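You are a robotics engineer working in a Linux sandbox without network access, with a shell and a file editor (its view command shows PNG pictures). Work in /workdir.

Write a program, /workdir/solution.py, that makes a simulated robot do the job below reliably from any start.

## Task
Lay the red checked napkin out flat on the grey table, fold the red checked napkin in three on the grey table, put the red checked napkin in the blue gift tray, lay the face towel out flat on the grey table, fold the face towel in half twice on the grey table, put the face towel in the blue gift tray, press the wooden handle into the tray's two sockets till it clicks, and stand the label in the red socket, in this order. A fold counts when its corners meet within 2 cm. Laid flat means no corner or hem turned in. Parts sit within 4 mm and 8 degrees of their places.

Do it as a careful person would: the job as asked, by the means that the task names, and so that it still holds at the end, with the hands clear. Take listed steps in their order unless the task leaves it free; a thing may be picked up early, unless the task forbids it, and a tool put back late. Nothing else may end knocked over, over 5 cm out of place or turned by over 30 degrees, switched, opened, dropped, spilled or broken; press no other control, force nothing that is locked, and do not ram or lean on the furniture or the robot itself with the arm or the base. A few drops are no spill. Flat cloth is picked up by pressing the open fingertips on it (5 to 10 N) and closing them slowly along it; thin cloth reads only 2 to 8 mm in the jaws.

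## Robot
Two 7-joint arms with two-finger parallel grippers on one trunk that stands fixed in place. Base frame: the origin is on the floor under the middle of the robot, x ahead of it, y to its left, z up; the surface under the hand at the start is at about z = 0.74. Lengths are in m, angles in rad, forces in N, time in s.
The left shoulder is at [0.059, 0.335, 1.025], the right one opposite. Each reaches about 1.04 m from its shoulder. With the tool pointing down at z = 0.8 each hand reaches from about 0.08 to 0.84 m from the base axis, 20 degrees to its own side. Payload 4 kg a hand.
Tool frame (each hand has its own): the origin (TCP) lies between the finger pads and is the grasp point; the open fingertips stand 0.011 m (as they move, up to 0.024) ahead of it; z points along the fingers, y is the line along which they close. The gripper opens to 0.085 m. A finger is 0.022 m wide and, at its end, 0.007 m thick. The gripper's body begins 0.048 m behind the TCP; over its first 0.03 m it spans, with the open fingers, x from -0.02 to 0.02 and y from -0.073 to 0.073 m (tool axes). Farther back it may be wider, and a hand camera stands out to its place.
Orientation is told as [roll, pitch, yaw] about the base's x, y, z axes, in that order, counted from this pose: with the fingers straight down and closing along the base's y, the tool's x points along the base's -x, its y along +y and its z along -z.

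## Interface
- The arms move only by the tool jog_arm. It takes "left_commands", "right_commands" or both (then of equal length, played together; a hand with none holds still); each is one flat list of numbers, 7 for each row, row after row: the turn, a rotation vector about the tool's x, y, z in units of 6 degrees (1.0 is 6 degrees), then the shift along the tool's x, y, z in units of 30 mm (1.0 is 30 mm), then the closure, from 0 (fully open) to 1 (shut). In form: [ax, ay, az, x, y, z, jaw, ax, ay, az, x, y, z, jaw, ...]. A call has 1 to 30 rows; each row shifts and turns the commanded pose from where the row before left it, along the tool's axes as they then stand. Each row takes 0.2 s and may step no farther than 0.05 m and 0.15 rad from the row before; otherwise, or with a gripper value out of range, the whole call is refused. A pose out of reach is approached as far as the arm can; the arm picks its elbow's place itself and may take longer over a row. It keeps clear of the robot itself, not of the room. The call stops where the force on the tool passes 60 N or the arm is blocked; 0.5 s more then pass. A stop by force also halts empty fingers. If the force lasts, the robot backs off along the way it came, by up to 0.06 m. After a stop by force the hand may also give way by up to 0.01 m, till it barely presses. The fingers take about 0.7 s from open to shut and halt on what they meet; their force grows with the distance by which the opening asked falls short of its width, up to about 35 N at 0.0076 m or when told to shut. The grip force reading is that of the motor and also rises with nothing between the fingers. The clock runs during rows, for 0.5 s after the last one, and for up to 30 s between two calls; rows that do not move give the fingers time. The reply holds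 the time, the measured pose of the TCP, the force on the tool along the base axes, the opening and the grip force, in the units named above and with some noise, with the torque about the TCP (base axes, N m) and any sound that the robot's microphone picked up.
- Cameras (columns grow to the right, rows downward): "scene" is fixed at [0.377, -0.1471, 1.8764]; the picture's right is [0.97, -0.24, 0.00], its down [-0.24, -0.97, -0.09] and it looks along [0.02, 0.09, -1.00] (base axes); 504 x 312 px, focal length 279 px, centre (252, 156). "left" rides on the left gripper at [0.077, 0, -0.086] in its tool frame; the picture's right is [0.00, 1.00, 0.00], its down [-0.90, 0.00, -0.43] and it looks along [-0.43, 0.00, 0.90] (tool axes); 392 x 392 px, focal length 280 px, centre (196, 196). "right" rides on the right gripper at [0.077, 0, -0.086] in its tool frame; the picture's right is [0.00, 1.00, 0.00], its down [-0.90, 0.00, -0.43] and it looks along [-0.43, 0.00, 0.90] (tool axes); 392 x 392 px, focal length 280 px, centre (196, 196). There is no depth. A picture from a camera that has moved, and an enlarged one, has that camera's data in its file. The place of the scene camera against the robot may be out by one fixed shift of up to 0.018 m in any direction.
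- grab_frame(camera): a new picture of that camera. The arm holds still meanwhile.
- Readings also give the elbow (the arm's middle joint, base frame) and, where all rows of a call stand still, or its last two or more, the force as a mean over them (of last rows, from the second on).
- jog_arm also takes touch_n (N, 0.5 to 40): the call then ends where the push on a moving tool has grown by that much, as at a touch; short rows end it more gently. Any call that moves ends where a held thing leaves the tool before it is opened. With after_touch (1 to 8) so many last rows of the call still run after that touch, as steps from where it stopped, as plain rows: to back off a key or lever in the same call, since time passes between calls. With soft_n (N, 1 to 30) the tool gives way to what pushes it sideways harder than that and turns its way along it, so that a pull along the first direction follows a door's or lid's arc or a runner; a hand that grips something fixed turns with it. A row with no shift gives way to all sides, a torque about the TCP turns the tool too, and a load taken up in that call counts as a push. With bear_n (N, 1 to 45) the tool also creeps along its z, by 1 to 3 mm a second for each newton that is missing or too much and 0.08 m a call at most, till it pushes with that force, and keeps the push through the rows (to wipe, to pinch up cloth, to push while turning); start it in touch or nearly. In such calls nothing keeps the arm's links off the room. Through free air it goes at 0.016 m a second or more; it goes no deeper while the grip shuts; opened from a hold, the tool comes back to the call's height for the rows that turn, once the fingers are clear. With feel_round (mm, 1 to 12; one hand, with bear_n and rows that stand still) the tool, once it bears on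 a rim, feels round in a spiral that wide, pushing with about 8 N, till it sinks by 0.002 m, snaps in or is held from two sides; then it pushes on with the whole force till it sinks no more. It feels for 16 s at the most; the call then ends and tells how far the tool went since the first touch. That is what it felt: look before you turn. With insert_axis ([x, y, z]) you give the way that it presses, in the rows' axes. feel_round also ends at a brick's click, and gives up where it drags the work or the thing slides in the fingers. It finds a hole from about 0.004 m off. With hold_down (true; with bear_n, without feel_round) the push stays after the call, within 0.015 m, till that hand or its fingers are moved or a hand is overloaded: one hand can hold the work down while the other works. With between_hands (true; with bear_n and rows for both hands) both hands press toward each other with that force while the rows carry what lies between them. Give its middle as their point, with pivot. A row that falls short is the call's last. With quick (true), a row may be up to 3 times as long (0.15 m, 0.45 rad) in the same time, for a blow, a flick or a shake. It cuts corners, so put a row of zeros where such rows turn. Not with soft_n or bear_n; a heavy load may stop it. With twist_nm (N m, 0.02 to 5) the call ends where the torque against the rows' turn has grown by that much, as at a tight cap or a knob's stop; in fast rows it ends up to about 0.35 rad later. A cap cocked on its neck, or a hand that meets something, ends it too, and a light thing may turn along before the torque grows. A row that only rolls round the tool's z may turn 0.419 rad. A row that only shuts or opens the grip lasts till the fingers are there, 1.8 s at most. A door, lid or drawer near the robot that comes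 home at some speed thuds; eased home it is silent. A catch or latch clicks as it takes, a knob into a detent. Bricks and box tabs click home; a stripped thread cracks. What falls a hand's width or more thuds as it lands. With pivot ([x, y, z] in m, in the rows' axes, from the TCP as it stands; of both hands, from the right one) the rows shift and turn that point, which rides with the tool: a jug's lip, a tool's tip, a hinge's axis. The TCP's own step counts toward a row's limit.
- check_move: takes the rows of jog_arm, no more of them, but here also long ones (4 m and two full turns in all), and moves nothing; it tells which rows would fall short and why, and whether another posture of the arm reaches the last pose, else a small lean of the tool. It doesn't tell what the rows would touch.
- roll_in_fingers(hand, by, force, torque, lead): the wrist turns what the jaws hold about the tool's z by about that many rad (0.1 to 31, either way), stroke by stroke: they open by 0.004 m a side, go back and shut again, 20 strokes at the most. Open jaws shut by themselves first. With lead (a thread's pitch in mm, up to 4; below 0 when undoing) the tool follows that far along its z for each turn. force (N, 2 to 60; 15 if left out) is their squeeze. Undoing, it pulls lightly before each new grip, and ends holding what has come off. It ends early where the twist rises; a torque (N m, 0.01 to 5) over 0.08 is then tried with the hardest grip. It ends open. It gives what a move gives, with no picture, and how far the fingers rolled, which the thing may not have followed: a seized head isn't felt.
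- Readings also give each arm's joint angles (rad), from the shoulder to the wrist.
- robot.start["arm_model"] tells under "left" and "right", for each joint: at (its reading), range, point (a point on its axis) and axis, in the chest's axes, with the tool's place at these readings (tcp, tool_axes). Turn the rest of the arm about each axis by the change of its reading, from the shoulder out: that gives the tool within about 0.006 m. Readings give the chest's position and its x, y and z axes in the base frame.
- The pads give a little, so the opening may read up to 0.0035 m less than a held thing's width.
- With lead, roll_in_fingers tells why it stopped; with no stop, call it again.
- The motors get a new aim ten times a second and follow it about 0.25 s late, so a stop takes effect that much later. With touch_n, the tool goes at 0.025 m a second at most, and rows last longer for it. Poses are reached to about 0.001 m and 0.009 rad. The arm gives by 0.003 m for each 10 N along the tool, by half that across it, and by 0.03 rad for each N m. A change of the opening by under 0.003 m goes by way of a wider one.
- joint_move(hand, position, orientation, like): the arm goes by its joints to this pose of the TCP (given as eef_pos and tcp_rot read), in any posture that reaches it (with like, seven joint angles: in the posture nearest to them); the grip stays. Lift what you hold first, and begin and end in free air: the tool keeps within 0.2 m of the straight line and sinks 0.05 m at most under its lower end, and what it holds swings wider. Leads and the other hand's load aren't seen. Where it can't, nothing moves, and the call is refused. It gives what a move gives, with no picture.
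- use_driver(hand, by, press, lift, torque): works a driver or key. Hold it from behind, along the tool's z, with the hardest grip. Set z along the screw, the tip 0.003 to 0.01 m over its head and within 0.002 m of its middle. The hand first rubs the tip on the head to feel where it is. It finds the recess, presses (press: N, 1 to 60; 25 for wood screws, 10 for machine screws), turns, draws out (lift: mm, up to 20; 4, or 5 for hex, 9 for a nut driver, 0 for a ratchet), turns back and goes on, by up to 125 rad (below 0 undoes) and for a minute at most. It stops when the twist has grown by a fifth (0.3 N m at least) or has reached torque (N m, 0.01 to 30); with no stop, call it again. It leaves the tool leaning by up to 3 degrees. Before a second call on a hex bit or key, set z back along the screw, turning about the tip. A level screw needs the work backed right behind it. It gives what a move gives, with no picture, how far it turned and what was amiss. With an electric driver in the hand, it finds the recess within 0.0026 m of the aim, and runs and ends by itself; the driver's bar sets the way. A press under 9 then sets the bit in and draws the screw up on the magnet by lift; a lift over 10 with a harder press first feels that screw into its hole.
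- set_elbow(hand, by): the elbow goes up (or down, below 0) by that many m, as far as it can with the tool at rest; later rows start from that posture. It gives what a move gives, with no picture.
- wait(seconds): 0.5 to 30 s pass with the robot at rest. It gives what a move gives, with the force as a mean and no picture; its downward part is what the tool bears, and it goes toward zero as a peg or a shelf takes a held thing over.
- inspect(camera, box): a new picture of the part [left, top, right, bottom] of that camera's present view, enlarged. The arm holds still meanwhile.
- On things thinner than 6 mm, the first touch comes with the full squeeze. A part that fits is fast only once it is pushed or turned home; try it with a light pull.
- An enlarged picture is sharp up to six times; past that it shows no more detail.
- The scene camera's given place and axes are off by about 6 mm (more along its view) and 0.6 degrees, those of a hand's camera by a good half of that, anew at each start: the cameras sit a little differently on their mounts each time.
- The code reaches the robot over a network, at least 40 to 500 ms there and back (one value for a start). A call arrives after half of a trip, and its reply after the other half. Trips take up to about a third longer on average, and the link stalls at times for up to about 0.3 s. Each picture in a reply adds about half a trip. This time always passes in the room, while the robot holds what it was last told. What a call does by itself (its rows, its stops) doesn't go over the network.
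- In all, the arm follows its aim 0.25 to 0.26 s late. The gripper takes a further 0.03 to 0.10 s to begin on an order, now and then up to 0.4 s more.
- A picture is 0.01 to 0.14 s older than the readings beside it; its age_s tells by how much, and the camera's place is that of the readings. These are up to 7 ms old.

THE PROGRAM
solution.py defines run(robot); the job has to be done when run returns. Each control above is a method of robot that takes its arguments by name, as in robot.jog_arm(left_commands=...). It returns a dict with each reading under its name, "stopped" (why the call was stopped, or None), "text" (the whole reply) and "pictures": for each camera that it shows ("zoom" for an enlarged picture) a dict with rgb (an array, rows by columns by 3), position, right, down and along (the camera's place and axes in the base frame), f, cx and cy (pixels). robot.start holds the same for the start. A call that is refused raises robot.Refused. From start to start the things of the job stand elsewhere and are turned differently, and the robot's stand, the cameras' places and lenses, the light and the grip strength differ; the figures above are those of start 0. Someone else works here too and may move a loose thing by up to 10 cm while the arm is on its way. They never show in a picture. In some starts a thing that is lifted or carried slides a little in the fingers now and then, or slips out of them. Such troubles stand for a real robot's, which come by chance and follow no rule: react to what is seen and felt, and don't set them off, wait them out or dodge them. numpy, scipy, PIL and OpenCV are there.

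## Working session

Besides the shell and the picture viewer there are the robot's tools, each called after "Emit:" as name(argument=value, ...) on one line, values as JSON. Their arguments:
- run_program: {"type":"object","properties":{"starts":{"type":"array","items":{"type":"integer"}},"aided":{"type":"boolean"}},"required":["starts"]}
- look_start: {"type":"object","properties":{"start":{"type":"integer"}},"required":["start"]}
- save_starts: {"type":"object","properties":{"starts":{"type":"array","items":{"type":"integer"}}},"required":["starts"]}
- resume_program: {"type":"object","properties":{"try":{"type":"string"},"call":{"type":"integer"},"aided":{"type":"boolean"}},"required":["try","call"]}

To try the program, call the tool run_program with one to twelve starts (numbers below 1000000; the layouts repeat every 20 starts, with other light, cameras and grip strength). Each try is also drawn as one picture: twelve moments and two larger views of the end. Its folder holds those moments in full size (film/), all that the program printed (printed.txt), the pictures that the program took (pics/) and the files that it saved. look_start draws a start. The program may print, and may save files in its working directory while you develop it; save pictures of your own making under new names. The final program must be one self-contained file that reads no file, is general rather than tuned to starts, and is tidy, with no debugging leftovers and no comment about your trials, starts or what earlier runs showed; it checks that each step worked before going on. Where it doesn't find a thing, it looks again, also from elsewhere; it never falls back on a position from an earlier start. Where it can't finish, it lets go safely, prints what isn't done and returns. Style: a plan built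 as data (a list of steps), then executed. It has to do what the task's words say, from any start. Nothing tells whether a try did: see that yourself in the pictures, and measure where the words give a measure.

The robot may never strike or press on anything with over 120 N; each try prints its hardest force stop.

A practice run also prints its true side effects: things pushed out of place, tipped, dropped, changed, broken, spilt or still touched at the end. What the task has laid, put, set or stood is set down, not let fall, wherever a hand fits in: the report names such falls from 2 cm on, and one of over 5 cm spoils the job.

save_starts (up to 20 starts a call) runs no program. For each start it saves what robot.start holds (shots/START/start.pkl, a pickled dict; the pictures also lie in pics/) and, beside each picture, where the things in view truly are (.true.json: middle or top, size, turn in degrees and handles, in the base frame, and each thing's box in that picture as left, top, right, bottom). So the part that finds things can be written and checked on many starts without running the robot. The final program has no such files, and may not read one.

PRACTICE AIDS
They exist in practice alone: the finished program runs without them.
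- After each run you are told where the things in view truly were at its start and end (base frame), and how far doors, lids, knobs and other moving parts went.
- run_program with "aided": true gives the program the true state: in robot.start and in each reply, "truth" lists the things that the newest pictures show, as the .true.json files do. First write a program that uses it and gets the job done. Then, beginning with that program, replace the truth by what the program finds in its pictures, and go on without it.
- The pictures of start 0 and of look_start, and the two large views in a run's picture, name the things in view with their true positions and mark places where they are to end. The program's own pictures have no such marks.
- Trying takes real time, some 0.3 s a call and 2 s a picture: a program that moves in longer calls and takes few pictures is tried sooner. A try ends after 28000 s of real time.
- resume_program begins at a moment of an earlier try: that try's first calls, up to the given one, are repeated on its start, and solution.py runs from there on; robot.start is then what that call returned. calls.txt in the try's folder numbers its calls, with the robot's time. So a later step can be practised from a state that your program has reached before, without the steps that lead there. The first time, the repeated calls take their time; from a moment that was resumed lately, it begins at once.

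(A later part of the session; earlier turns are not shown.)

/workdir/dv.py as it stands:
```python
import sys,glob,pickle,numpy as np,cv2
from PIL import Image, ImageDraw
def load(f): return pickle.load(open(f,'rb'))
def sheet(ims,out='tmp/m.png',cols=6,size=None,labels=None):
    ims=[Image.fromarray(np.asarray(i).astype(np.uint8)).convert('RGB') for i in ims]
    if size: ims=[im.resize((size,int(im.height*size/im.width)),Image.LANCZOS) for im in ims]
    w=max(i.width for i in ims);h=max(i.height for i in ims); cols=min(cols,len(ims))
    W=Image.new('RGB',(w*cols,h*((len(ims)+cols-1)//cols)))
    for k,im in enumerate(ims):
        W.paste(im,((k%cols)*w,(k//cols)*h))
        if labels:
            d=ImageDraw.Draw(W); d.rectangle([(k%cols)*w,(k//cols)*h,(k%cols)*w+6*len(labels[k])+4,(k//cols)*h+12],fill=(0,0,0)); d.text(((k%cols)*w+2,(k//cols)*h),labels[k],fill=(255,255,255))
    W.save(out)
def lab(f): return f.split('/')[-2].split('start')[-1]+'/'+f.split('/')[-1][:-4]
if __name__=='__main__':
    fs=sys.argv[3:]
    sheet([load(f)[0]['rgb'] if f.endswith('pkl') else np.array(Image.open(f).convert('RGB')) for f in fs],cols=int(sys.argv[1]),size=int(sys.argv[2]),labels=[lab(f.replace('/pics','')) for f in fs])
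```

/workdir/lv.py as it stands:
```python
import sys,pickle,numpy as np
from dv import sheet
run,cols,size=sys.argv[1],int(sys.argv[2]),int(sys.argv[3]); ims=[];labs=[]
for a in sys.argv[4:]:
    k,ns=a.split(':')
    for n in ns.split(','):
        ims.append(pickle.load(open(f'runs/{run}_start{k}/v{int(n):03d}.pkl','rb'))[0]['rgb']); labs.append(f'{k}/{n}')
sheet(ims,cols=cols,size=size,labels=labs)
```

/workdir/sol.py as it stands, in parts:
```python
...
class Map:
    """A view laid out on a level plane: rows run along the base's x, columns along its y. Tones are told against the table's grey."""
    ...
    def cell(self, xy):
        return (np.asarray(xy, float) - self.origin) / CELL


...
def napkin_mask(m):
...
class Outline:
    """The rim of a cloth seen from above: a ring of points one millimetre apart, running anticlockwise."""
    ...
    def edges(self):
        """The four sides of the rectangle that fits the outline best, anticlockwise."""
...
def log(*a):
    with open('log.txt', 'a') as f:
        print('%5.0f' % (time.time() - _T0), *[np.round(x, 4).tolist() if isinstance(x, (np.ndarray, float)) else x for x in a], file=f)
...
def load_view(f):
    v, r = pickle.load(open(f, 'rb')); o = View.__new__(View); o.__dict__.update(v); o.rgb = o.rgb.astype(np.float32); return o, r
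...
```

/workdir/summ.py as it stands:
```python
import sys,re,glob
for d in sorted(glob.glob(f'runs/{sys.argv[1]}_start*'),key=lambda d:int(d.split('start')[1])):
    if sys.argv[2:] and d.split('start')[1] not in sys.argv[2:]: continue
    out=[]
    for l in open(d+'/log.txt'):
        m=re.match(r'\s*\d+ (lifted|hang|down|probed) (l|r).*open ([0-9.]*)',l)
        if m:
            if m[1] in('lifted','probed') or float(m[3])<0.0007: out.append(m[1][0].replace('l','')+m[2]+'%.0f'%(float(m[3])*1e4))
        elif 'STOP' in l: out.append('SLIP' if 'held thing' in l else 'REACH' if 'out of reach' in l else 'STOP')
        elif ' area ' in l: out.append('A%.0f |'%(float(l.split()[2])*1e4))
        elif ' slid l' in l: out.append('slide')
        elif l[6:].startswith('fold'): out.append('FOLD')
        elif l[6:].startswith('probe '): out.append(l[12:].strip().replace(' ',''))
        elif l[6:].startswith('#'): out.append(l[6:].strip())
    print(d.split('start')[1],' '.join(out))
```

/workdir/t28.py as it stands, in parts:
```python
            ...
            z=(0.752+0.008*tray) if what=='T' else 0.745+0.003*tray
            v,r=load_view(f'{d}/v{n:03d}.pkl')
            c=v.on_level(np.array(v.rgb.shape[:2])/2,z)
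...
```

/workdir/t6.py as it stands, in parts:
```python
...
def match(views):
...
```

Emit:
run_program(starts=[0,1,2,3,4,5,6,7,161,164,165,167])

```text
start 0: the program ran to its end; ended at 914 s after 512 calls; force stops 0; side effects: none; picture: runs/034_start0/film.png
truly, at the start (base frame, m): red checked napkin middle [0.412, 0.218, 0.767]; grey table top [0.605, -0.1, 0.74], turned -90.0 degrees; blue gift tray top [0.5, -0.415, 0.743], turned -90.0 degrees; face towel middle [0.636, 0.221, 0.76]; label middle [0.584, 0.062, 0.79], turned -76.0 degrees; tray handle middle [0.62, -0.093, 0.819], turned -76.0 degrees; woven table mat middle [0.394, 0.215, 0.741], turned -89.0 degrees; woven table mat middle [0.631, 0.247, 0.741], turned -86.0 degrees; trimmings holder middle [0.617, -0.069, 0.752], turned -76.0 degrees; gift tray middle [0.492, -0.415, 0.769], turned -90.0 degrees
truly, at the end (base frame, m): red checked napkin middle [0.478, -0.41, 0.749]; grey table top [0.605, -0.1, 0.74], turned -90.0 degrees; blue gift tray top [0.499, -0.416, 0.743], turned -90.0 degrees; face towel middle [0.636, 0.221, 0.76]; label middle [0.313, -0.415, 0.813], turned 89.0 degrees; tray handle middle [0.499, -0.416, 0.834], turned -90.0 degrees; woven table mat middle [0.631, 0.247, 0.741], turned -86.0 degrees; trimmings holder middle [0.61, -0.114, 0.752], turned -91.0 degrees; woven table mat middle [0.394, 0.215, 0.741], turned -89.0 degrees; gift tray middle [0.491, -0.416, 0.769], turned -90.0 degrees; woven caddy middle [0.84, 0.39, 0.795], turned -86.0 degrees
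Could not stand the label in the red socket: the label slipped out of the fingers.
Could not stand the label in the red socket: the label is not to be picked up again.
Could not stand the label in the red socket: the label is not to be picked up again.

start 1: the program ran to its end; ended at 904 s after 547 calls; force stops 0; side effects: none; picture: runs/034_start1/film.png
truly, at the start (base frame, m): red checked napkin middle [0.41, 0.22, 0.767]; grey table top [0.605, -0.1, 0.74], turned -90.0 degrees; blue gift tray top [0.5, -0.415, 0.743], turned -90.0 degrees; face towel middle [0.636, 0.224, 0.761]; label middle [0.631, 0.026, 0.79], turned -80.0 degrees; tray handle middle [0.655, -0.131, 0.819], turned -80.0 degrees; woven table mat middle [0.403, 0.22, 0.741], turned -96.0 degrees; woven table mat middle [0.625, 0.217, 0.741], turned -93.0 degrees; gift tray middle [0.492, -0.415, 0.769], turned -90.0 degrees; trimmings holder middle [0.654, -0.107, 0.752], turned -80.0 degrees
truly, at the end (base frame, m): red checked napkin middle [0.482, -0.429, 0.75]; grey table top [0.605, -0.1, 0.74], turned -90.0 degrees; blue gift tray top [0.5, -0.429, 0.743], turned -93.0 degrees; face towel middle [0.636, 0.224, 0.761]; label middle [0.433, -0.141, 0.761], turned -91.0 degrees; tray handle middle [0.5, -0.429, 0.834], turned -93.0 degrees; gift tray middle [0.492, -0.428, 0.769], turned -93.0 degrees; woven table mat middle [0.403, 0.22, 0.741], turned -96.0 degrees; trimmings holder middle [0.525, -0.198, 0.752], turned -51.0 degrees; woven table mat middle [0.625, 0.217, 0.741], turned -93.0 degrees
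Could not stand the label in the red socket: the label slipped out of the fingers.
Could not stand the label in the red socket: the label is not to be picked up again.
Could not stand the label in the red socket: the label is not to be picked up again.

start 2: the program ran to its end; ended at 885 s after 518 calls; force stops 0; side effects: none; picture: runs/034_start2/film.png
truly, at the start (base frame, m): red checked napkin middle [0.416, 0.217, 0.766]; grey table top [0.605, -0.1, 0.74], turned -90.0 degrees; blue gift tray top [0.5, -0.415, 0.743], turned -90.0 degrees; face towel middle [0.637, 0.221, 0.759]; label middle [0.664, 0.01, 0.79], turned -66.0 degrees; tray handle middle [0.725, -0.136, 0.819], turned -66.0 degrees; gift tray middle [0.492, -0.415, 0.769], turned -90.0 degrees; woven table mat middle [0.387, 0.156, 0.741], turned -88.0 degrees; trimmings holder middle [0.719, -0.113, 0.752], turned -66.0 degrees; woven table mat middle [0.649, 0.163, 0.741], turned -98.0 degrees
truly, at the end (base frame, m): red checked napkin middle [0.481, -0.407, 0.748]; grey table top [0.605, -0.1, 0.74], turned -90.0 degrees; blue gift tray top [0.5, -0.412, 0.743], turned -91.0 degrees; face towel middle [0.637, 0.221, 0.759]; label middle [0.316, -0.411, 0.813], turned 90.0 degrees; tray handle middle [0.5, -0.412, 0.834], turned -91.0 degrees; gift tray middle [0.492, -0.412, 0.769], turned -91.0 degrees; woven table mat middle [0.386, 0.156, 0.741], turned -88.0 degrees
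Could not stand the label in the red socket: the label slipped out of the fingers.
Could not stand the label in the red socket: the label is not to be picked up again.

start 3: the program ran to its end; ended at 910 s after 522 calls; force stops 0; side effects: none; picture: runs/034_start3/film.png
truly, at the start (base frame, m): red checked napkin middle [0.412, 0.22, 0.768]; grey table top [0.605, -0.1, 0.74], turned -90.0 degrees; blue gift tray top [0.5, -0.415, 0.743], turned -90.0 degrees; face towel middle [0.638, 0.22, 0.76]; label middle [0.722, 0.054, 0.79], turned -98.0 degrees; tray handle middle [0.698, -0.103, 0.819], turned -98.0 degrees; woven table mat middle [0.624, 0.253, 0.741], turned -88.0 degrees; woven table mat middle [0.396, 0.236, 0.741], turned -95.0 degrees; trimmings holder middle [0.704, -0.079, 0.752], turned -98.0 degrees; gift tray middle [0.492, -0.415, 0.769], turned -90.0 degrees
truly, at the end (base frame, m): red checked napkin middle [0.412, 0.22, 0.768]; grey table top [0.605, -0.1, 0.74], turned -90.0 degrees; blue gift tray top [0.5, -0.408, 0.743], turned -91.0 degrees; face towel middle [0.529, -0.409, 0.756]; label middle [0.383, -0.333, 0.746], turned -67.0 degrees; tray handle middle [0.5, -0.408, 0.834], turned -91.0 degrees; gift tray middle [0.492, -0.408, 0.769], turned -91.0 degrees; woven table mat middle [0.396, 0.236, 0.741], turned -95.0 degrees; woven table mat middle [0.617, 0.262, 0.741], turned -87.0 degrees; trimmings holder middle [0.611, -0.111, 0.752], turned -90.0 degrees
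Could not stand the label in the red socket: the label slipped out of the fingers.
Could not stand the label in the red socket: the label slipped out of the fingers.
Could not stand the label in the red socket: the label is not to be picked up again.

start 4: the program ran to its end; ended at 901 s after 478 calls; force stops 0; side effects: none; picture: runs/034_start4/film.png
truly, at the start (base frame, m): red checked napkin middle [0.412, 0.219, 0.768]; grey table top [0.605, -0.1, 0.74], turned -90.0 degrees; blue gift tray top [0.5, -0.415, 0.743], turned -90.0 degrees; face towel middle [0.636, 0.223, 0.76]; label middle [0.588, 0.031, 0.79], turned -76.0 degrees; tray handle middle [0.623, -0.124, 0.819], turned -76.0 degrees; trimmings holder middle [0.62, -0.1, 0.752], turned -76.0 degrees; gift tray middle [0.492, -0.415, 0.769], turned -90.0 degrees; woven table mat middle [0.398, 0.238, 0.741], turned -82.0 degrees; woven table mat middle [0.648, 0.201, 0.741], turned -81.0 degrees
truly, at the end (base frame, m): red checked napkin middle [0.412, 0.219, 0.768]; grey table top [0.605, -0.1, 0.74], turned -90.0 degrees; blue gift tray top [0.501, -0.418, 0.743], turned -91.0 degrees; face towel middle [0.543, -0.423, 0.757]; label middle [0.39, -0.348, 0.746], turned -72.0 degrees; tray handle middle [0.501, -0.418, 0.834], turned -91.0 degrees; trimmings holder middle [0.533, -0.192, 0.752], turned -46.0 degrees; woven table mat middle [0.398, 0.238, 0.741], turned -82.0 degrees; gift tray middle [0.493, -0.418, 0.769], turned -91.0 degrees
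Could not stand the label in the red socket: the label slipped out of the fingers.
Could not stand the label in the red socket: the label is not to be picked up again.

start 5: the program ran to its end; ended at 806 s after 444 calls; force stops 0; side effects: none; picture: runs/034_start5/film.png
truly, at the start (base frame, m): red checked napkin middle [0.413, 0.225, 0.768]; grey table top [0.605, -0.1, 0.74], turned -90.0 degrees; blue gift tray top [0.5, -0.415, 0.743], turned -90.0 degrees; face towel middle [0.636, 0.222, 0.76]; label middle [0.663, 0.043, 0.79], turned -114.0 degrees; tray handle middle [0.597, -0.102, 0.819], turned -114.0 degrees; trimmings holder middle [0.609, -0.081, 0.752], turned -114.0 degrees; gift tray middle [0.492, -0.415, 0.769], turned -90.0 degrees; woven table mat middle [0.383, 0.155, 0.741], turned -89.0 degrees; woven table mat middle [0.595, 0.257, 0.741], turned -91.0 degrees
truly, at the end (base frame, m): red checked napkin middle [0.41, 0.228, 0.767]; grey table top [0.605, -0.1, 0.74], turned -90.0 degrees; blue gift tray top [0.498, -0.414, 0.743], turned -90.0 degrees; face towel middle [0.532, -0.417, 0.756]; label middle [0.314, -0.415, 0.813], turned 90.0 degrees; tray handle middle [0.498, -0.414, 0.834], turned -90.0 degrees; gift tray middle [0.49, -0.414, 0.769], turned -90.0 degrees; woven table mat middle [0.578, 0.275, 0.741], turned -93.0 degrees; woven table mat middle [0.382, 0.157, 0.741], turned -88.0 degrees
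Could not stand the label in the red socket: the label slipped out of the fingers.
Could not stand the label in the red socket: the label slipped out of the fingers.
Could not stand the label in the red socket: the label is not to be picked up again.

start 6: the program ran to its end; ended at 905 s after 537 calls; force stops 0; side effects: none; picture: runs/034_start6/film.png
truly, at the start (base frame, m): red checked napkin middle [0.411, 0.219, 0.767]; grey table top [0.605, -0.1, 0.74], turned -90.0 degrees; blue gift tray top [0.5, -0.415, 0.743], turned -90.0 degrees; face towel middle [0.637, 0.22, 0.759]; label middle [0.555, 0.065, 0.79], turned -82.0 degrees; tray handle middle [0.575, -0.092, 0.819], turned -82.0 degrees; woven table mat middle [0.396, 0.118, 0.741], turned -82.0 degrees; trimmings holder middle [0.575, -0.068, 0.752], turned -82.0 degrees; gift tray middle [0.492, -0.415, 0.769], turned -90.0 degrees; woven table mat middle [0.654, 0.216, 0.741], turned -93.0 degrees
truly, at the end (base frame, m): red checked napkin middle [0.411, 0.219, 0.767]; grey table top [0.605, -0.1, 0.74], turned -90.0 degrees; blue gift tray top [0.502, -0.414, 0.743], turned -90.0 degrees; face towel middle [0.637, 0.22, 0.759]; label middle [0.375, -0.354, 0.746], turned -88.0 degrees; tray handle middle [0.502, -0.414, 0.834], turned -90.0 degrees; gift tray middle [0.494, -0.414, 0.769], turned -90.0 degrees; woven table mat middle [0.396, 0.118, 0.741], turned -82.0 degrees
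Could not stand the label in the red socket: the label slipped out of the fingers.
Could not stand the label in the red socket: the label is not to be picked up again.
Could not stand the label in the red socket: the label is not to be picked up again.
Could not stand the label in the red socket: no hand can get at the label.
Could not stand the label in the red socket: no hand can get at the label.

start 7: the program ran to its end; ended at 902 s after 487 calls; force stops 0; side effects: none; picture: runs/034_start7/film.png
truly, at the start (base frame, m): red checked napkin middle [0.401, 0.225, 0.764]; grey table top [0.605, -0.1, 0.74], turned -90.0 degrees; blue gift tray top [0.5, -0.415, 0.743], turned -90.0 degrees; face towel middle [0.636, 0.224, 0.762]; label middle [0.648, 0.065, 0.79], turned -92.0 degrees; tray handle middle [0.638, -0.094, 0.819], turned -92.0 degrees; trimmings holder middle [0.642, -0.07, 0.752], turned -92.0 degrees; woven table mat middle [0.387, 0.127, 0.741], turned -90.0 degrees; gift tray middle [0.492, -0.415, 0.769], turned -90.0 degrees; woven table mat middle [0.651, 0.221, 0.741], turned -98.0 degrees
truly, at the end (base frame, m): red checked napkin middle [0.401, 0.225, 0.764]; grey table top [0.605, -0.1, 0.74], turned -90.0 degrees; blue gift tray top [0.501, -0.412, 0.743], turned -90.0 degrees; face towel middle [0.636, 0.224, 0.762]; label middle [0.451, -0.36, 0.746], turned 114.0 degrees; tray handle middle [0.501, -0.412, 0.834], turned -90.0 degrees; gift tray middle [0.493, -0.412, 0.769], turned -90.0 degrees; trimmings holder middle [0.609, -0.109, 0.752], turned -90.0 degrees; woven table mat middle [0.387, 0.127, 0.741], turned -90.0 degrees; woven table mat middle [0.651, 0.221, 0.741], turned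 -98.0 degrees
Could not stand the label in the red socket: the label slipped out of the fingers.
Could not stand the label in the red socket: the label slipped out of the fingers.
Could not stand the label in the red socket: the label slipped out of the fingers.
Could not stand the label in the red socket: the label is not to be picked up again.
Could not stand the label in the red socket: the label slipped out of the fingers.

start 161: the program ran to its end; ended at 875 s after 457 calls; force stops 0; side effects: none; picture: runs/034_start161/film.png
truly, at the start (base frame, m): red checked napkin middle [0.41, 0.22, 0.767]; grey table top [0.605, -0.1, 0.74], turned -90.0 degrees; blue gift tray top [0.5, -0.415, 0.743], turned -90.0 degrees; face towel middle [0.636, 0.224, 0.761]; label middle [0.631, 0.026, 0.79], turned -80.0 degrees; tray handle middle [0.655, -0.131, 0.819], turned -80.0 degrees; trimmings holder middle [0.654, -0.107, 0.752], turned -80.0 degrees; gift tray middle [0.492, -0.415, 0.769], turned -90.0 degrees; woven table mat middle [0.403, 0.22, 0.741], turned -96.0 degrees; woven table mat middle [0.625, 0.217, 0.741], turned -93.0 degrees
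truly, at the end (base frame, m): red checked napkin middle [0.454, 0.008, 0.756]; grey table top [0.605, -0.1, 0.74], turned -90.0 degrees; blue gift tray top [0.499, -0.413, 0.743], turned -90.0 degrees; face towel middle [0.636, 0.224, 0.761]; label middle [0.766, 0.029, 0.79], turned -77.0 degrees; tray handle middle [0.759, -0.134, 0.818], turned -90.0 degrees; woven table mat middle [0.403, 0.22, 0.741], turned -96.0 degrees; woven table mat middle [0.625, 0.217, 0.741], turned -93.0 degrees; gift tray middle [0.491, -0.413, 0.769], turned -90.0 degrees; trimmings holder middle [0.764, -0.11, 0.752], turned -90.0 degrees
Could not again: second cycle.

start 164: the program ran to its end; ended at 870 s after 472 calls; force stops 0; side effects: none; picture: runs/034_start164/film.png
truly, at the start (base frame, m): red checked napkin middle [0.412, 0.219, 0.768]; grey table top [0.605, -0.1, 0.74], turned -90.0 degrees; blue gift tray top [0.5, -0.415, 0.743], turned -90.0 degrees; face towel middle [0.636, 0.223, 0.76]; label middle [0.588, 0.031, 0.79], turned -76.0 degrees; tray handle middle [0.623, -0.124, 0.819], turned -76.0 degrees; woven table mat middle [0.398, 0.238, 0.741], turned -82.0 degrees; gift tray middle [0.492, -0.415, 0.769], turned -90.0 degrees; trimmings holder middle [0.62, -0.1, 0.752], turned -76.0 degrees; woven table mat middle [0.648, 0.201, 0.741], turned -81.0 degrees
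truly, at the end (base frame, m): red checked napkin middle [0.377, -0.128, 0.745]; grey table top [0.605, -0.1, 0.74], turned -90.0 degrees; blue gift tray top [0.498, -0.412, 0.743], turned -91.0 degrees; face towel middle [0.636, 0.223, 0.76]; label middle [0.763, 0.031, 0.79], turned -82.0 degrees; tray handle middle [0.757, -0.133, 0.818], turned -89.0 degrees; gift tray middle [0.49, -0.411, 0.769], turned -91.0 degrees; woven table mat middle [0.399, 0.238, 0.741], turned -82.0 degrees; woven table mat middle [0.648, 0.201, 0.741], turned -81.0 degrees
Could not again: second cycle.
Could not fold the red checked napkin in three: the corners of the red checked napkin do not meet.

start 165: the program ran to its end; ended at 869 s after 454 calls; force stops 0; side effects: none; picture: runs/034_start165/film.png
truly, at the start (base frame, m): red checked napkin middle [0.413, 0.225, 0.768]; grey table top [0.605, -0.1, 0.74], turned -90.0 degrees; blue gift tray top [0.5, -0.415, 0.743], turned -90.0 degrees; face towel middle [0.636, 0.222, 0.76]; label middle [0.663, 0.043, 0.79], turned -114.0 degrees; tray handle middle [0.597, -0.102, 0.819], turned -114.0 degrees; woven table mat middle [0.595, 0.257, 0.741], turned -91.0 degrees; woven table mat middle [0.383, 0.155, 0.741], turned -89.0 degrees; trimmings holder middle [0.609, -0.081, 0.752], turned -114.0 degrees; gift tray middle [0.492, -0.415, 0.769], turned -90.0 degrees
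truly, at the end (base frame, m): red checked napkin middle [0.541, -0.121, 0.743]; grey table top [0.605, -0.1, 0.74], turned -90.0 degrees; blue gift tray top [0.5, -0.415, 0.743], turned -90.0 degrees; face towel middle [0.636, 0.222, 0.76]; label middle [0.767, 0.03, 0.79], turned -82.0 degrees; tray handle middle [0.763, -0.134, 0.819], turned -90.0 degrees; gift tray middle [0.492, -0.415, 0.769], turned -90.0 degrees; trimmings holder middle [0.763, -0.11, 0.752], turned -90.0 degrees; woven table mat middle [0.595, 0.257, 0.741], turned -91.0 degrees; woven table mat middle [0.383, 0.155, 0.741], turned -89.0 degrees
Could not fold the red checked napkin in three: the corners of the red checked napkin do not meet.

start 167: the program ran to its end; ended at 871 s after 493 calls; force stops 0; side effects: none; picture: runs/034_start167/film.png
truly, at the start (base frame, m): red checked napkin middle [0.401, 0.225, 0.764]; grey table top [0.605, -0.1, 0.74], turned -90.0 degrees; blue gift tray top [0.5, -0.415, 0.743], turned -90.0 degrees; face towel middle [0.636, 0.224, 0.762]; label middle [0.648, 0.065, 0.79], turned -92.0 degrees; tray handle middle [0.638, -0.094, 0.819], turned -92.0 degrees; gift tray middle [0.492, -0.415, 0.769], turned -90.0 degrees; woven table mat middle [0.387, 0.127, 0.741], turned -90.0 degrees; woven table mat middle [0.651, 0.221, 0.741], turned -98.0 degrees; trimmings holder middle [0.642, -0.07, 0.752], turned -92.0 degrees
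truly, at the end (base frame, m): red checked napkin middle [0.44, -0.129, 0.743]; grey table top [0.605, -0.1, 0.74], turned -90.0 degrees; blue gift tray top [0.5, -0.413, 0.743], turned -91.0 degrees; face towel middle [0.636, 0.224, 0.762]; label middle [0.767, 0.026, 0.79], turned -84.0 degrees; tray handle middle [0.766, -0.137, 0.819], turned -90.0 degrees; gift tray middle [0.492, -0.413, 0.769], turned -91.0 degrees; trimmings holder middle [0.764, -0.113, 0.752], turned -90.0 degrees; woven table mat middle [0.387, 0.127, 0.741], turned -90.0 degrees; woven table mat middle [0.651, 0.221, 0.741], turned -98.0 degrees
Could not again: second cycle.
```

```bash
cd /workdir; ls runs | tail -15; ls runs/034_start0 | head -20;  python3 summ.py 034 161 164 165 167 | cut -c1-2500
```

```text
032_start177
032_start178
032_start179
034_start0
034_start1
034_start161
034_start164
034_start165
034_start167
034_start2
034_start3
034_start4
034_start5
034_start6
034_start7
calls.txt
film
film.png
log.txt
o_013.png
o_015.png
o_017.png
o_019.png
o_021.png
o_023.png
o_025.png
o_027.png
o_029.png
o_031.png
o_033.png
o_035.png
o_037.png
o_039.png
o_042.png
o_044.png
161 #mode 161 C #step 0 bring the arms into their easy posture #step 7 calibrate #step 82 survey the table #step 107 slide the holder out of the way slide #step 138 lay the red checked napkin out flat A133 | l44 A191 | l28 r21 A275 | l4 r19 l15 A545 | l19 r15 A612 | #slide slide A687 | #rub11 True A685 | #step 345 fold the red checked napkin in three FOLD l17 r16 # hems [0.0045, 0.0019] #rel 45 #rel 47 #rel 49 A223 | #shape (3, 1) [-11.0, -3.0, -2.0, 12.0] 8 #top 51 #end 52 #end 53 #step 390 put the red checked napkin in the tray FOLD l32 r84 #rel 57 #rel 59 #rel 61 A183 | #shape (3, 1) [-18.0, -16.0, -9.0, -8.0]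 10 #top 63 #end 64 #end 65 #step 450 again #failed second cycle #step 452 lay the red checked napkin out flat SLIP r0 r27 A236 | l17 r16 A231 | l38 r33 A253 | l14 r11 r14 hr2 A203 | l23 r29 A283 | r19 A243 | r0 r12 SLIP hr3 A197 | l21 A159 | r19 A160 | l33 A160 | l27 A130 | l20 #enough
164 #mode 164 C #step 0 bring the arms into their easy posture #step 7 calibrate #step 81 survey the table #step 109 slide the holder out of the way slide #step 140 lay the red checked napkin out flat A127 | l26 A208 | l16 r21 A223 | l22 r23 A298 | l38 r18 A424 | l21 r19 A649 | #slide slide A679 | #step 349 fold the red checked napkin in three FOLD l23 r19 # hems [0.0019, 0.0037] #rel 45 #rel 47 #rel 49 A241 | #shape (3, 1) [1.0, 2.0, -5.0, 4.0] 7 #top 51 #end 52 #end 53 #step 392 put the red checked napkin in the tray FOLD l34 r32 #rel 57 #rel 59 #rel 61 A191 | #shape (3, 1) [-14.0, -12.0, -16.0, -5.0] 10 #top 63 #end 64 #end 65 #step 453 again #failed second cycle #step 456 lay the red checked napkin out flat r15 A286 | l0 r22 l7 l23 A425 | l15 r0 r21 A566 | #slide slide A670 | #rub17 True #rub9 True #rub10 True A687 | l23 r20 #flip A595 | #rub11 True A598 | l25 r20 A695 | #slide slide A703 | #step 757 fold the red checked napkin in three FOLD l21 r22 # hems [0.0116, 0.0023] #rel 89 #rel 91 #rel 93 A227 | #shape (3, 1) [-19.0, 5.0, 5.0, 8.0] 6 #top 95 #end 96 #end 97 #failed the corners of the red checked napkin do not meet #step 805 lay the red checked napkin out flat l23 r48 A291 | l45 r29 #enough
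165 #mode 165 C #step 0 bring the arms into their easy posture #step 6 calibrate #step 83 survey the table #step 114 slide the holder out of the way slide #step 159 lay the red checked napkin out flat A136 | l32 A209 | l20 A256 | l19 r11 r31 A269 | l23 r19 A389 | l24 r20 A611 | #slide slide A685 | #step 376 fold the red checked napkin in three FOLD l19 r16 # hems [0.0072, 0.0078] #rel 46 #rel 48 #rel 50 A183 | #shape (3, 1) [-23.0, -21.0, -0.0, 7.0] 4 #top 52 #end 53 #end 54 #failed the corners of the red checked napkin do not meet #step 424 lay the red checked napkin out flat SLIP l2 r21 l22 A303 | l20 r30 A296 | l22 r27 A265 | r29 A246 | l22 r23 A225 | l27 r30 A274 | l21 r41 A303 | l16 r0 r15 A281 | r19 A309 | l21 r28 A396 | l20 r30 A561 | #slide slide A657 | #rub9 True #rub15 True #enough
167 #mode 167 C #step 0 bring the arms into their easy posture #step 6 calibrate #step 74 survey the table #step 100 slide the holder out of the way slide #step 130 lay the red checked napkin out flat A136 | l19 SLIP hl1 A245 | l20 r19 A406 | l20 r25 A676 | #slide slide A693 | #rub10 True #rub9 True A692 | #step 269 fold the red checked napkin in three FOLD l19 r15 # hems [0.0048, 0.02] #rel 44 #rel 46 #rel 48 A222 | #shape (3, 1) [-6.0, -5.0, -11.0, 12.0] 12 #top 50 #end 51 #end 52 #step 308 put the red checked napkin in the tray FOLD l38 r26 #rel 56 #rel 58 #rel 60 A184 | #shape (3, 1) [-17.0, -16.0, -14.0, 3.0] 10 #top 62 #end 63 #end 64 #step 363 again #failed second cycle #step 365 lay the red checked napkin out flat r19 A194 | l26 r23 A333 | r17 A254 | l22 r13 A255 | r23 A198 | l17 A304 | l20 r13 A321 | l22 r18 A551 | l14 r18 A632 | #slide slide A669 | #rub13 True #rub9 True A670 | l25 r19 #flip A581 | #rub10 True #rub11 True A596 | l14 r20 A662 | #slide slide A687 | #rub13 True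 A687 | l20 r23 #flip A556 | #rub11 True #enough
```

```bash
cd /workdir; cat > lab.py <<'E'
import sys,re
for k in sys.argv[2:]:
    on=False; out=[]
    for l in open(f'runs/{sys.argv[1]}_start{k}/log.txt'):
        l=l[6:].strip()
        if l.startswith('#drop'): on=True
        if not on: continue
        nums=[float(x) for x in re.findall(r'-?\d+\.?\d*',l)]
        if l.startswith('#pose'): out.append('P%d %.2f (%.3f %.3f %.3f) d(%.1f %.1f %.1f) nz%.1f'%(*nums[:8],nums[10]))
        elif l.startswith('#hold'): out.append('\n   HOLD %s (%.3f %.3f %.3f|%.1f %.2f %.2f) %s'%(l.split()[1][0],*nums[:6],'head' if '] None 0.0' in l else ''))
        elif re.match('touch|pinched|gripped|laid|lifted',l): out.append(l.split()[0]+' t%.0f z%.3f o'%(nums[0],nums[3])+re.search(r'open (\S+)',l)[1])
        elif l.startswith('#drop'): out.append('\nDROP (%.3f %.3f)'%tuple(nums[:2]))
        elif l.startswith('#failed') or l.startswith('STOP'): out.append(l[:60])
    print('==',k,' '.join(out))
E
python3 lab.py 034 0 1 2 3
```

```text
== 0 
== 1 
DROP (0.410 -0.359) #failed the label slipped out of the fingers P87 0.72 (0.382 -0.263 0.749) d(-1.0 -0.0 -0.1) nz1.0 P90 0.86 (0.374 -0.263 0.743) d(-1.0 -0.0 0.0) nz1.0 
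   HOLD l (0.308 -0.265 0.764|0.0 0.00 -0.00)  touch t630 z0.765 o0.0229 pinched t633 z0.765 o0.005 lifted t636 z0.866 o0.005 laid t648 z0.788 o0.005 P98 0.85 (0.401 -0.134 0.747) d(0.9 -0.0 0.4) nz0.9 P101 0.87 (0.402 -0.134 0.747) d(0.9 -0.0 0.4) nz0.9 
   HOLD l (0.462 -0.136 0.795|-0.0 -0.02 -0.01)  touch t684 z0.791 o0.0232 pinched t686 z0.791 o0.0046 lifted t689 z0.891 o0.0046 laid t694 z0.790 o0.0046 P108 0.83 (0.401 -0.132 0.747) d(0.9 -0.0 0.4) nz0.9 P111 0.87 (0.400 -0.136 0.748) d(0.9 0.0 0.5) nz0.9 
   HOLD l (0.431 -0.134 0.790|0.1 -0.52 -0.01)  touch t736 z0.791 o0.0225 pinched t738 z0.791 o0.0 #failed the label is not to be picked up again P121 0.83 (0.401 -0.137 0.748) d(0.9 0.1 0.4) nz0.9 P124 0.86 (0.401 -0.133 0.748) d(0.9 -0.0 0.4) nz0.9 
   HOLD l (0.462 -0.135 0.794|-0.0 -0.00 0.04)  touch t776 z0.791 o0.0226 pinched t778 z0.791 o0.0045 lifted t782 z0.890 o0.0045 laid t786 z0.790 o0.0045 P131 0.82 (0.401 -0.134 0.747) d(0.9 -0.0 0.4) nz0.9 P134 0.86 (0.402 -0.129 0.749) d(0.9 -0.1 0.4) nz0.9 
   HOLD r (0.463 -0.137 0.795|-0.2 -0.00 -0.03)  touch t820 z0.791 o0.0226 pinched t828 z0.791 o0.0049 lifted t831 z0.891 o0.0049 laid t836 z0.790 o0.0049 P141 0.84 (0.407 -0.139 0.747) d(0.9 -0.0 0.4) nz0.9 P144 0.86 (0.407 -0.139 0.747) d(0.9 -0.0 0.4) nz0.9 
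   HOLD l (0.442 -0.139 0.786|-0.0 -0.43 -0.03)  touch t876 z0.791 o0.0227 pinched t878 z0.792 o0.0002 #failed the label is not to be picked up again P154 0.84 (0.407 -0.138 0.747) d(0.9 -0.0 0.4) nz0.9 P157 0.86 (0.406 -0.138 0.747) d(0.9 -0.1 0.4) nz0.9
== 2 
DROP (0.365 -0.417) #failed the label slipped out of the fingers P74 0.75 (0.355 -0.471 0.750) d(0.4 0.9 0.0) nz0.9 P77 0.81 (0.359 -0.463 0.749) d(0.4 0.9 0.0) nz1.0 
   HOLD r (0.378 -0.432 0.770|-2.0 0.01 -0.28)  touch t485 z0.773 o0.0232 pinched t488 z0.773 o0.0001 P84 0.76 (0.355 -0.473 0.750) d(0.4 0.9 0.0) nz1.0 P87 0.82 (0.355 -0.473 0.749) d(0.4 0.9 -0.0) nz1.0 
   HOLD r (0.375 -0.443 0.769|-2.0 -0.00 -0.27)  touch t528 z0.774 o0.0228 pinched t531 z0.774 o0.0 P94 0.75 (0.355 -0.473 0.750) d(0.4 0.9 0.0) nz0.9 P97 0.81 (0.355 -0.473 0.749) d(0.4 0.9 -0.0) nz1.0 
   HOLD r (0.374 -0.442 0.769|-1.9 -0.00 -0.27)  touch t571 z0.774 o0.0233 pinched t574 z0.774 o0.0 P104 0.75 (0.355 -0.473 0.749) d(0.3 0.9 0.0) nz1.0 P107 0.82 (0.356 -0.474 0.749) d(0.3 0.9 0.0) nz1.0 
   HOLD r (0.374 -0.442 0.769|-1.9 0.00 -0.29)  touch t614 z0.774 o0.023 pinched t617 z0.774 o0.0 P114 0.75 (0.356 -0.472 0.750) d(0.3 0.9 -0.0) nz0.9 P117 0.82 (0.357 -0.472 0.750) d(0.3 0.9 -0.0) nz1.0 
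   HOLD r (0.374 -0.441 0.770|-1.9 -0.00 -0.31)  touch t658 z0.775 o0.0227 pinched t660 z0.774 o0.0 P124 0.76 (0.356 -0.472 0.750) d(0.3 0.9 -0.0) nz1.0 P127 0.82 (0.356 -0.473 0.749) d(0.3 1.0 0.0) nz1.0 
   HOLD r (0.373 -0.440 0.769|-1.9 0.00 -0.28)  touch t701 z0.774 o0.0234 pinched t703 z0.774 o0.0 #failed the label is not to be picked up again P134 0.76 (0.356 -0.473 0.749) d(0.3 1.0 -0.0) nz1.0 P137 0.83 (0.356 -0.473 0.748) d(0.3 1.0 -0.0) nz1.0 
   HOLD r (0.379 -0.411 0.768|-1.8 -0.00 -0.23)  touch t745 z0.773 o0.0225 pinched t762 z0.773 o0.0047 lifted t765 z0.874 o0.0047 laid t775 z0.766 o0.0044 P144 0.80 (0.399 -0.127 0.743) d(1.0 0.0 -0.0) nz1.0 P147 0.84 (0.399 -0.121 0.743) d(1.0 -0.1 0.0) nz1.0 
   HOLD l (0.447 -0.124 0.764|-0.1 -0.00 -0.00)  touch t822 z0.764 o0.0227 pinched t824 z0.764 o0.0048 lifted t828 z0.865 o0.0048 gripped t844 z0.900 o0.0048
== 3 
DROP (0.410 -0.394) #failed the label slipped out of the fingers P60 0.73 (0.479 -0.418 0.767) d(-0.9 0.3 -0.3) nz0.9 P63 0.75 (0.479 -0.418 0.769) d(-0.9 0.3 -0.3) nz0.9 
   HOLD r (0.441 -0.403 0.780|-0.3 -0.26 -0.12)  touch t453 z0.777 o0.0228 pinched t465 z0.777 o0.0051 lifted t468 z0.877 o0.0051 laid t481 z0.765 o0.0051 P70 0.74 (0.400 -0.126 0.743) d(1.0 -0.0 -0.0) nz1.0 P73 0.81 (0.400 -0.124 0.743) d(1.0 -0.1 -0.0) nz1.0 
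   HOLD l (0.448 -0.128 0.764|-0.1 0.00 -0.00)  touch t526 z0.765 o0.023 pinched t528 z0.765 o0.0046 lifted t532 z0.865 o0.0046 gripped t547 z0.900 o0.0026 
DROP (0.410 -0.351) #failed the label slipped out of the fingers P85 0.72 (0.346 -0.357 0.748) d(0.9 0.4 -0.0) nz1.0 P88 0.79 (0.346 -0.356 0.748) d(0.9 0.4 -0.0) nz1.0 
   HOLD r (0.388 -0.353 0.762|-3.0 0.28 -0.79)  touch t611 z0.774 o0.0232 pinched t614 z0.774 o0.0 P95 0.71 (0.346 -0.358 0.747) d(0.9 0.4 -0.0) nz1.0 P98 0.78 (0.346 -0.357 0.748) d(0.9 0.4 -0.0) nz1.0 
   HOLD r (0.377 -0.358 0.761|-3.0 0.26 -0.74)  P105 0.72 (0.346 -0.357 0.748) d(0.9 0.4 -0.0) nz1.0 P108 0.79 (0.346 -0.356 0.749) d(0.9 0.4 -0.0) nz1.0 
   HOLD r (0.374 -0.349 0.767|-2.8 0.35 -0.24)  touch t694 z0.777 o0.0232 pinched t696 z0.777 o0.0 P115 0.69 (0.346 -0.357 0.748) d(0.9 0.4 -0.0) nz1.0 P118 0.77 (0.346 -0.356 0.748) d(0.9 0.4 -0.0) nz1.0 
   HOLD r (0.384 -0.345 0.767|-2.8 0.37 -0.25)  touch t738 z0.774 o0.0233 pinched t740 z0.774 o0.0 P125 0.70 (0.346 -0.355 0.747) d(0.9 0.4 -0.0) nz1.0 P128 0.76 (0.346 -0.354 0.748) d(0.9 0.4 -0.0) nz1.0 
   HOLD r (0.388 -0.351 0.762|-3.0 0.28 -0.77)  P135 0.72 (0.346 -0.352 0.748) d(0.9 0.4 -0.0) nz1.0 P138 0.76 (0.346 -0.352 0.748) d(0.9 0.4 -0.0) nz1.0 
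   HOLD r (0.388 -0.348 0.761|-3.0 0.27 -0.75)  #failed the label is not to be picked up again P145 0.71 (0.347 -0.350 0.748) d(0.9 0.4 -0.1) nz1.0 P148 0.79 (0.347 -0.350 0.749) d(0.9 0.4 -0.0) nz1.0 
   HOLD r (0.389 -0.347 0.762|-3.0 0.26 -0.79)  P155 0.71 (0.347 -0.349 0.743) d(0.9 0.4 0.0) nz1.0 P158 0.72 (0.347 -0.349 0.753) d(0.9 0.4 -0.1) nz0.9 
   HOLD r (0.379 -0.349 0.765|-3.0 0.19 -0.69)  touch t902 z0.778 o0.0228 pinched t905 z0.778 o0.0
```

```bash
cd /workdir; python3 lv.py 034 9 215 165:45,47,49,46,48,50,52,53,54 164:88,90,92,89,91,93,95,96,97 164:56,58,60,57,59,61,63,64,65 161:56,58,60,57,59,61,63,64,65 167:55,57,59,56,58,60,62,63,64; python3 summ.py 034 0 1 2 | grep -o "#shape[^#]*\|hems[^#]*"
```

```text
hems [0.0053, -0.0019] 
#shape (3, 1) [-9.0, 2.0, -0.0, 12.0] 11 
#shape (3, 1) [-21.0, -11.0, -19.0, -3.0] 9 
hems [0.0081, 0.0047] 
#shape (3, 1) [-3.0, -3.0, -9.0, 0.0] 8 
#shape (3, 1) [-17.0, -17.0, -13.0, -4.0] 10 
hems [0.0082, 0.0054] 
#shape (3, 1) [-5.0, -5.0, -3.0, 11.0] 7 
#shape (3, 1) [-14.0, -8.0, -8.0, 5.0] 12 
```

View /workdir/tmp/m.png

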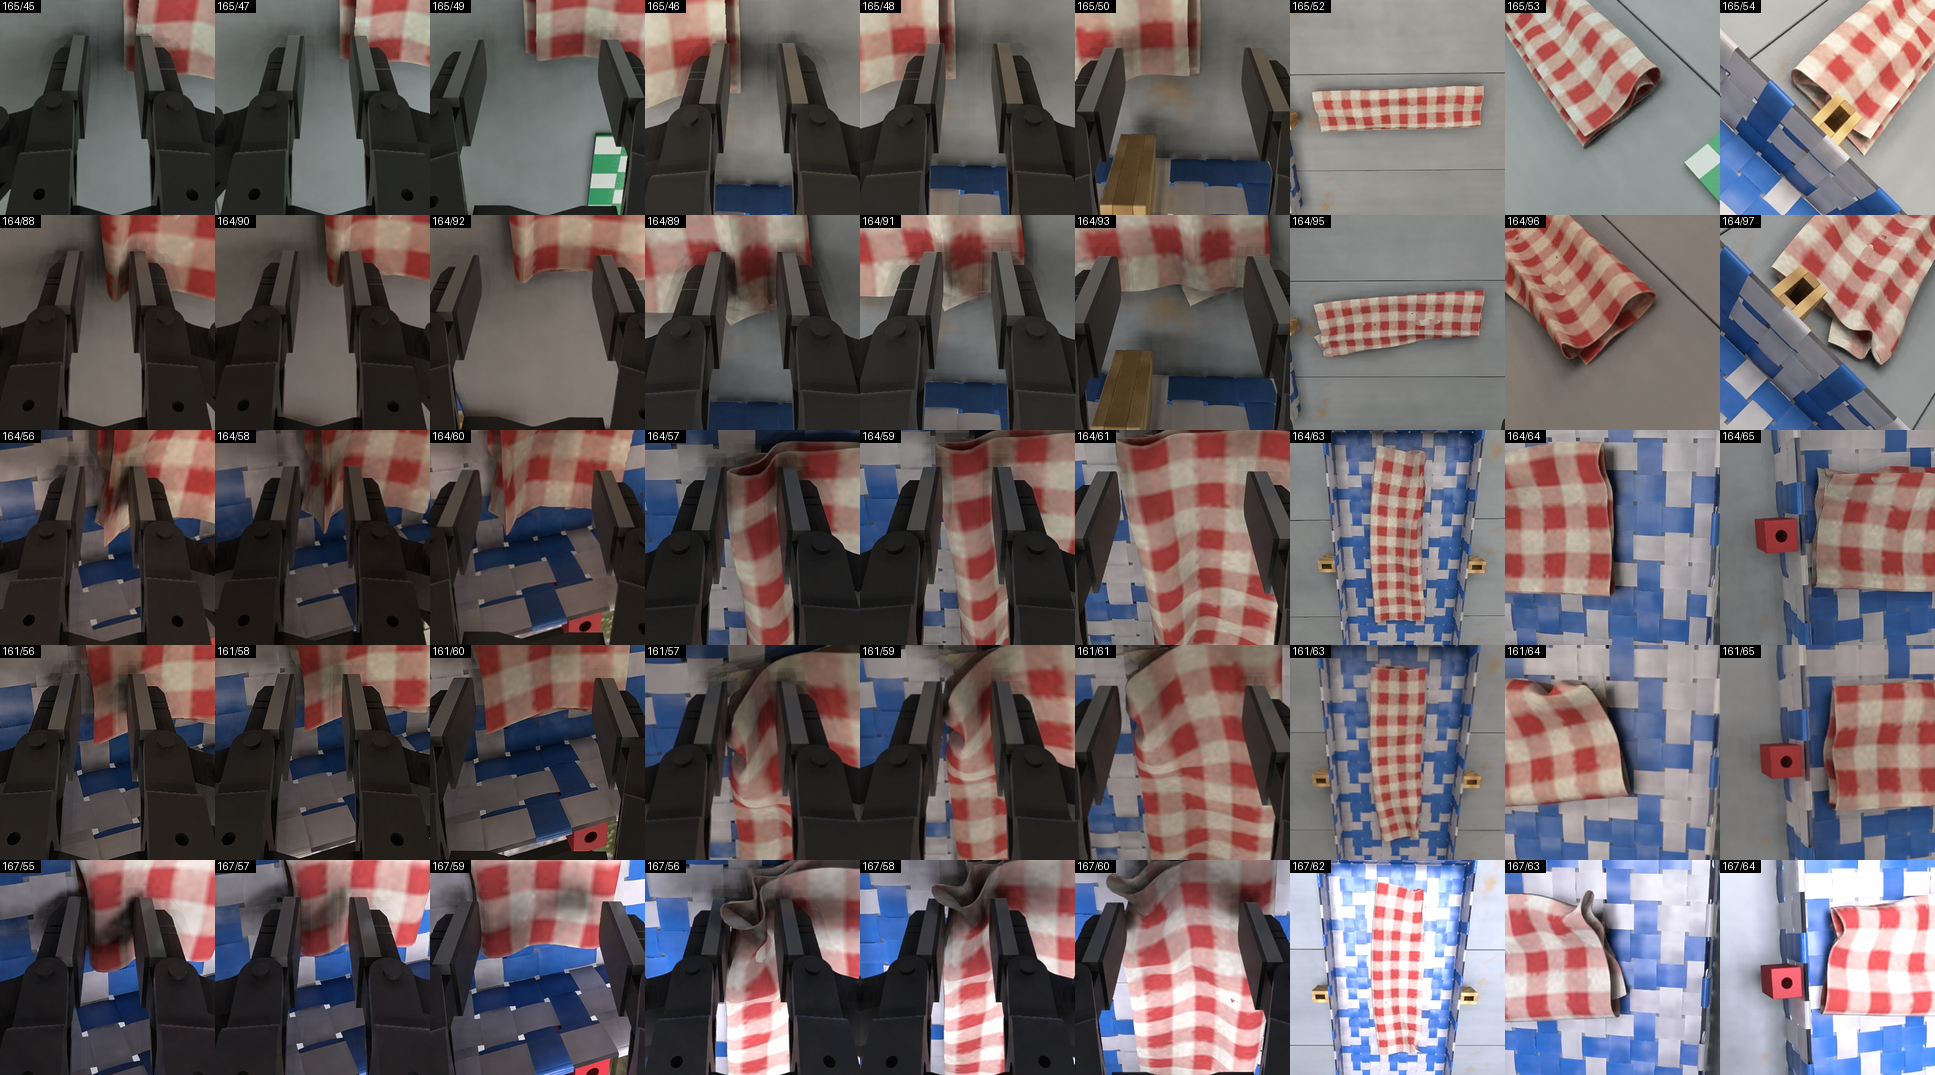

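```bash
cd /workdir; cat > t43.py <<'E'
import re,sys,os
from sol import *
from dv import sheet
ims=[];labs=[]
for k in (0,1,2,161,164,167):
    d=f'runs/034_start{k}'; ns=[int(x) for x in re.findall(r'#top (\d+)',open(d+'/log.txt').read())][:2]
    for n,z in zip(ns,(0.746,0.749)):
        v,r=load_view(f'{d}/v{n:03d}.pkl')
        m=Map(v,z,(0.3,0.7),(-0.55,0.06)); o=Outline(m,napkin_mask(m)); lo,hi=o.ring.min(0)-0.045,o.ring.max(0)+0.045
        m=Map(v,z,(lo[0],hi[0]),(lo[1],hi[1])); o=Outline(m,napkin_mask(m))
        im=np.clip(m.rgb,0,255).astype(np.uint8); im=cv2.resize(im,None,fx=2,fy=2,interpolation=cv2.INTER_CUBIC)
        for p in o.ring[::2]: cv2.circle(im,tuple(int(round(x*2+0.5)) for x in m.cell(p)[::-1]),0,(0,0,0))
        if im.shape[0]<im.shape[1]: im=np.rot90(im)
        ims.append(im[50:-50,50:-50]); labs.append(f'{k} '+' '.join('%.0f'%(x*1000) for x in sorted(e.length for e in o.edges())))
sheet(ims,cols=6,labels=labs)
E
python3 t43.py
```

```text
(no output)
```

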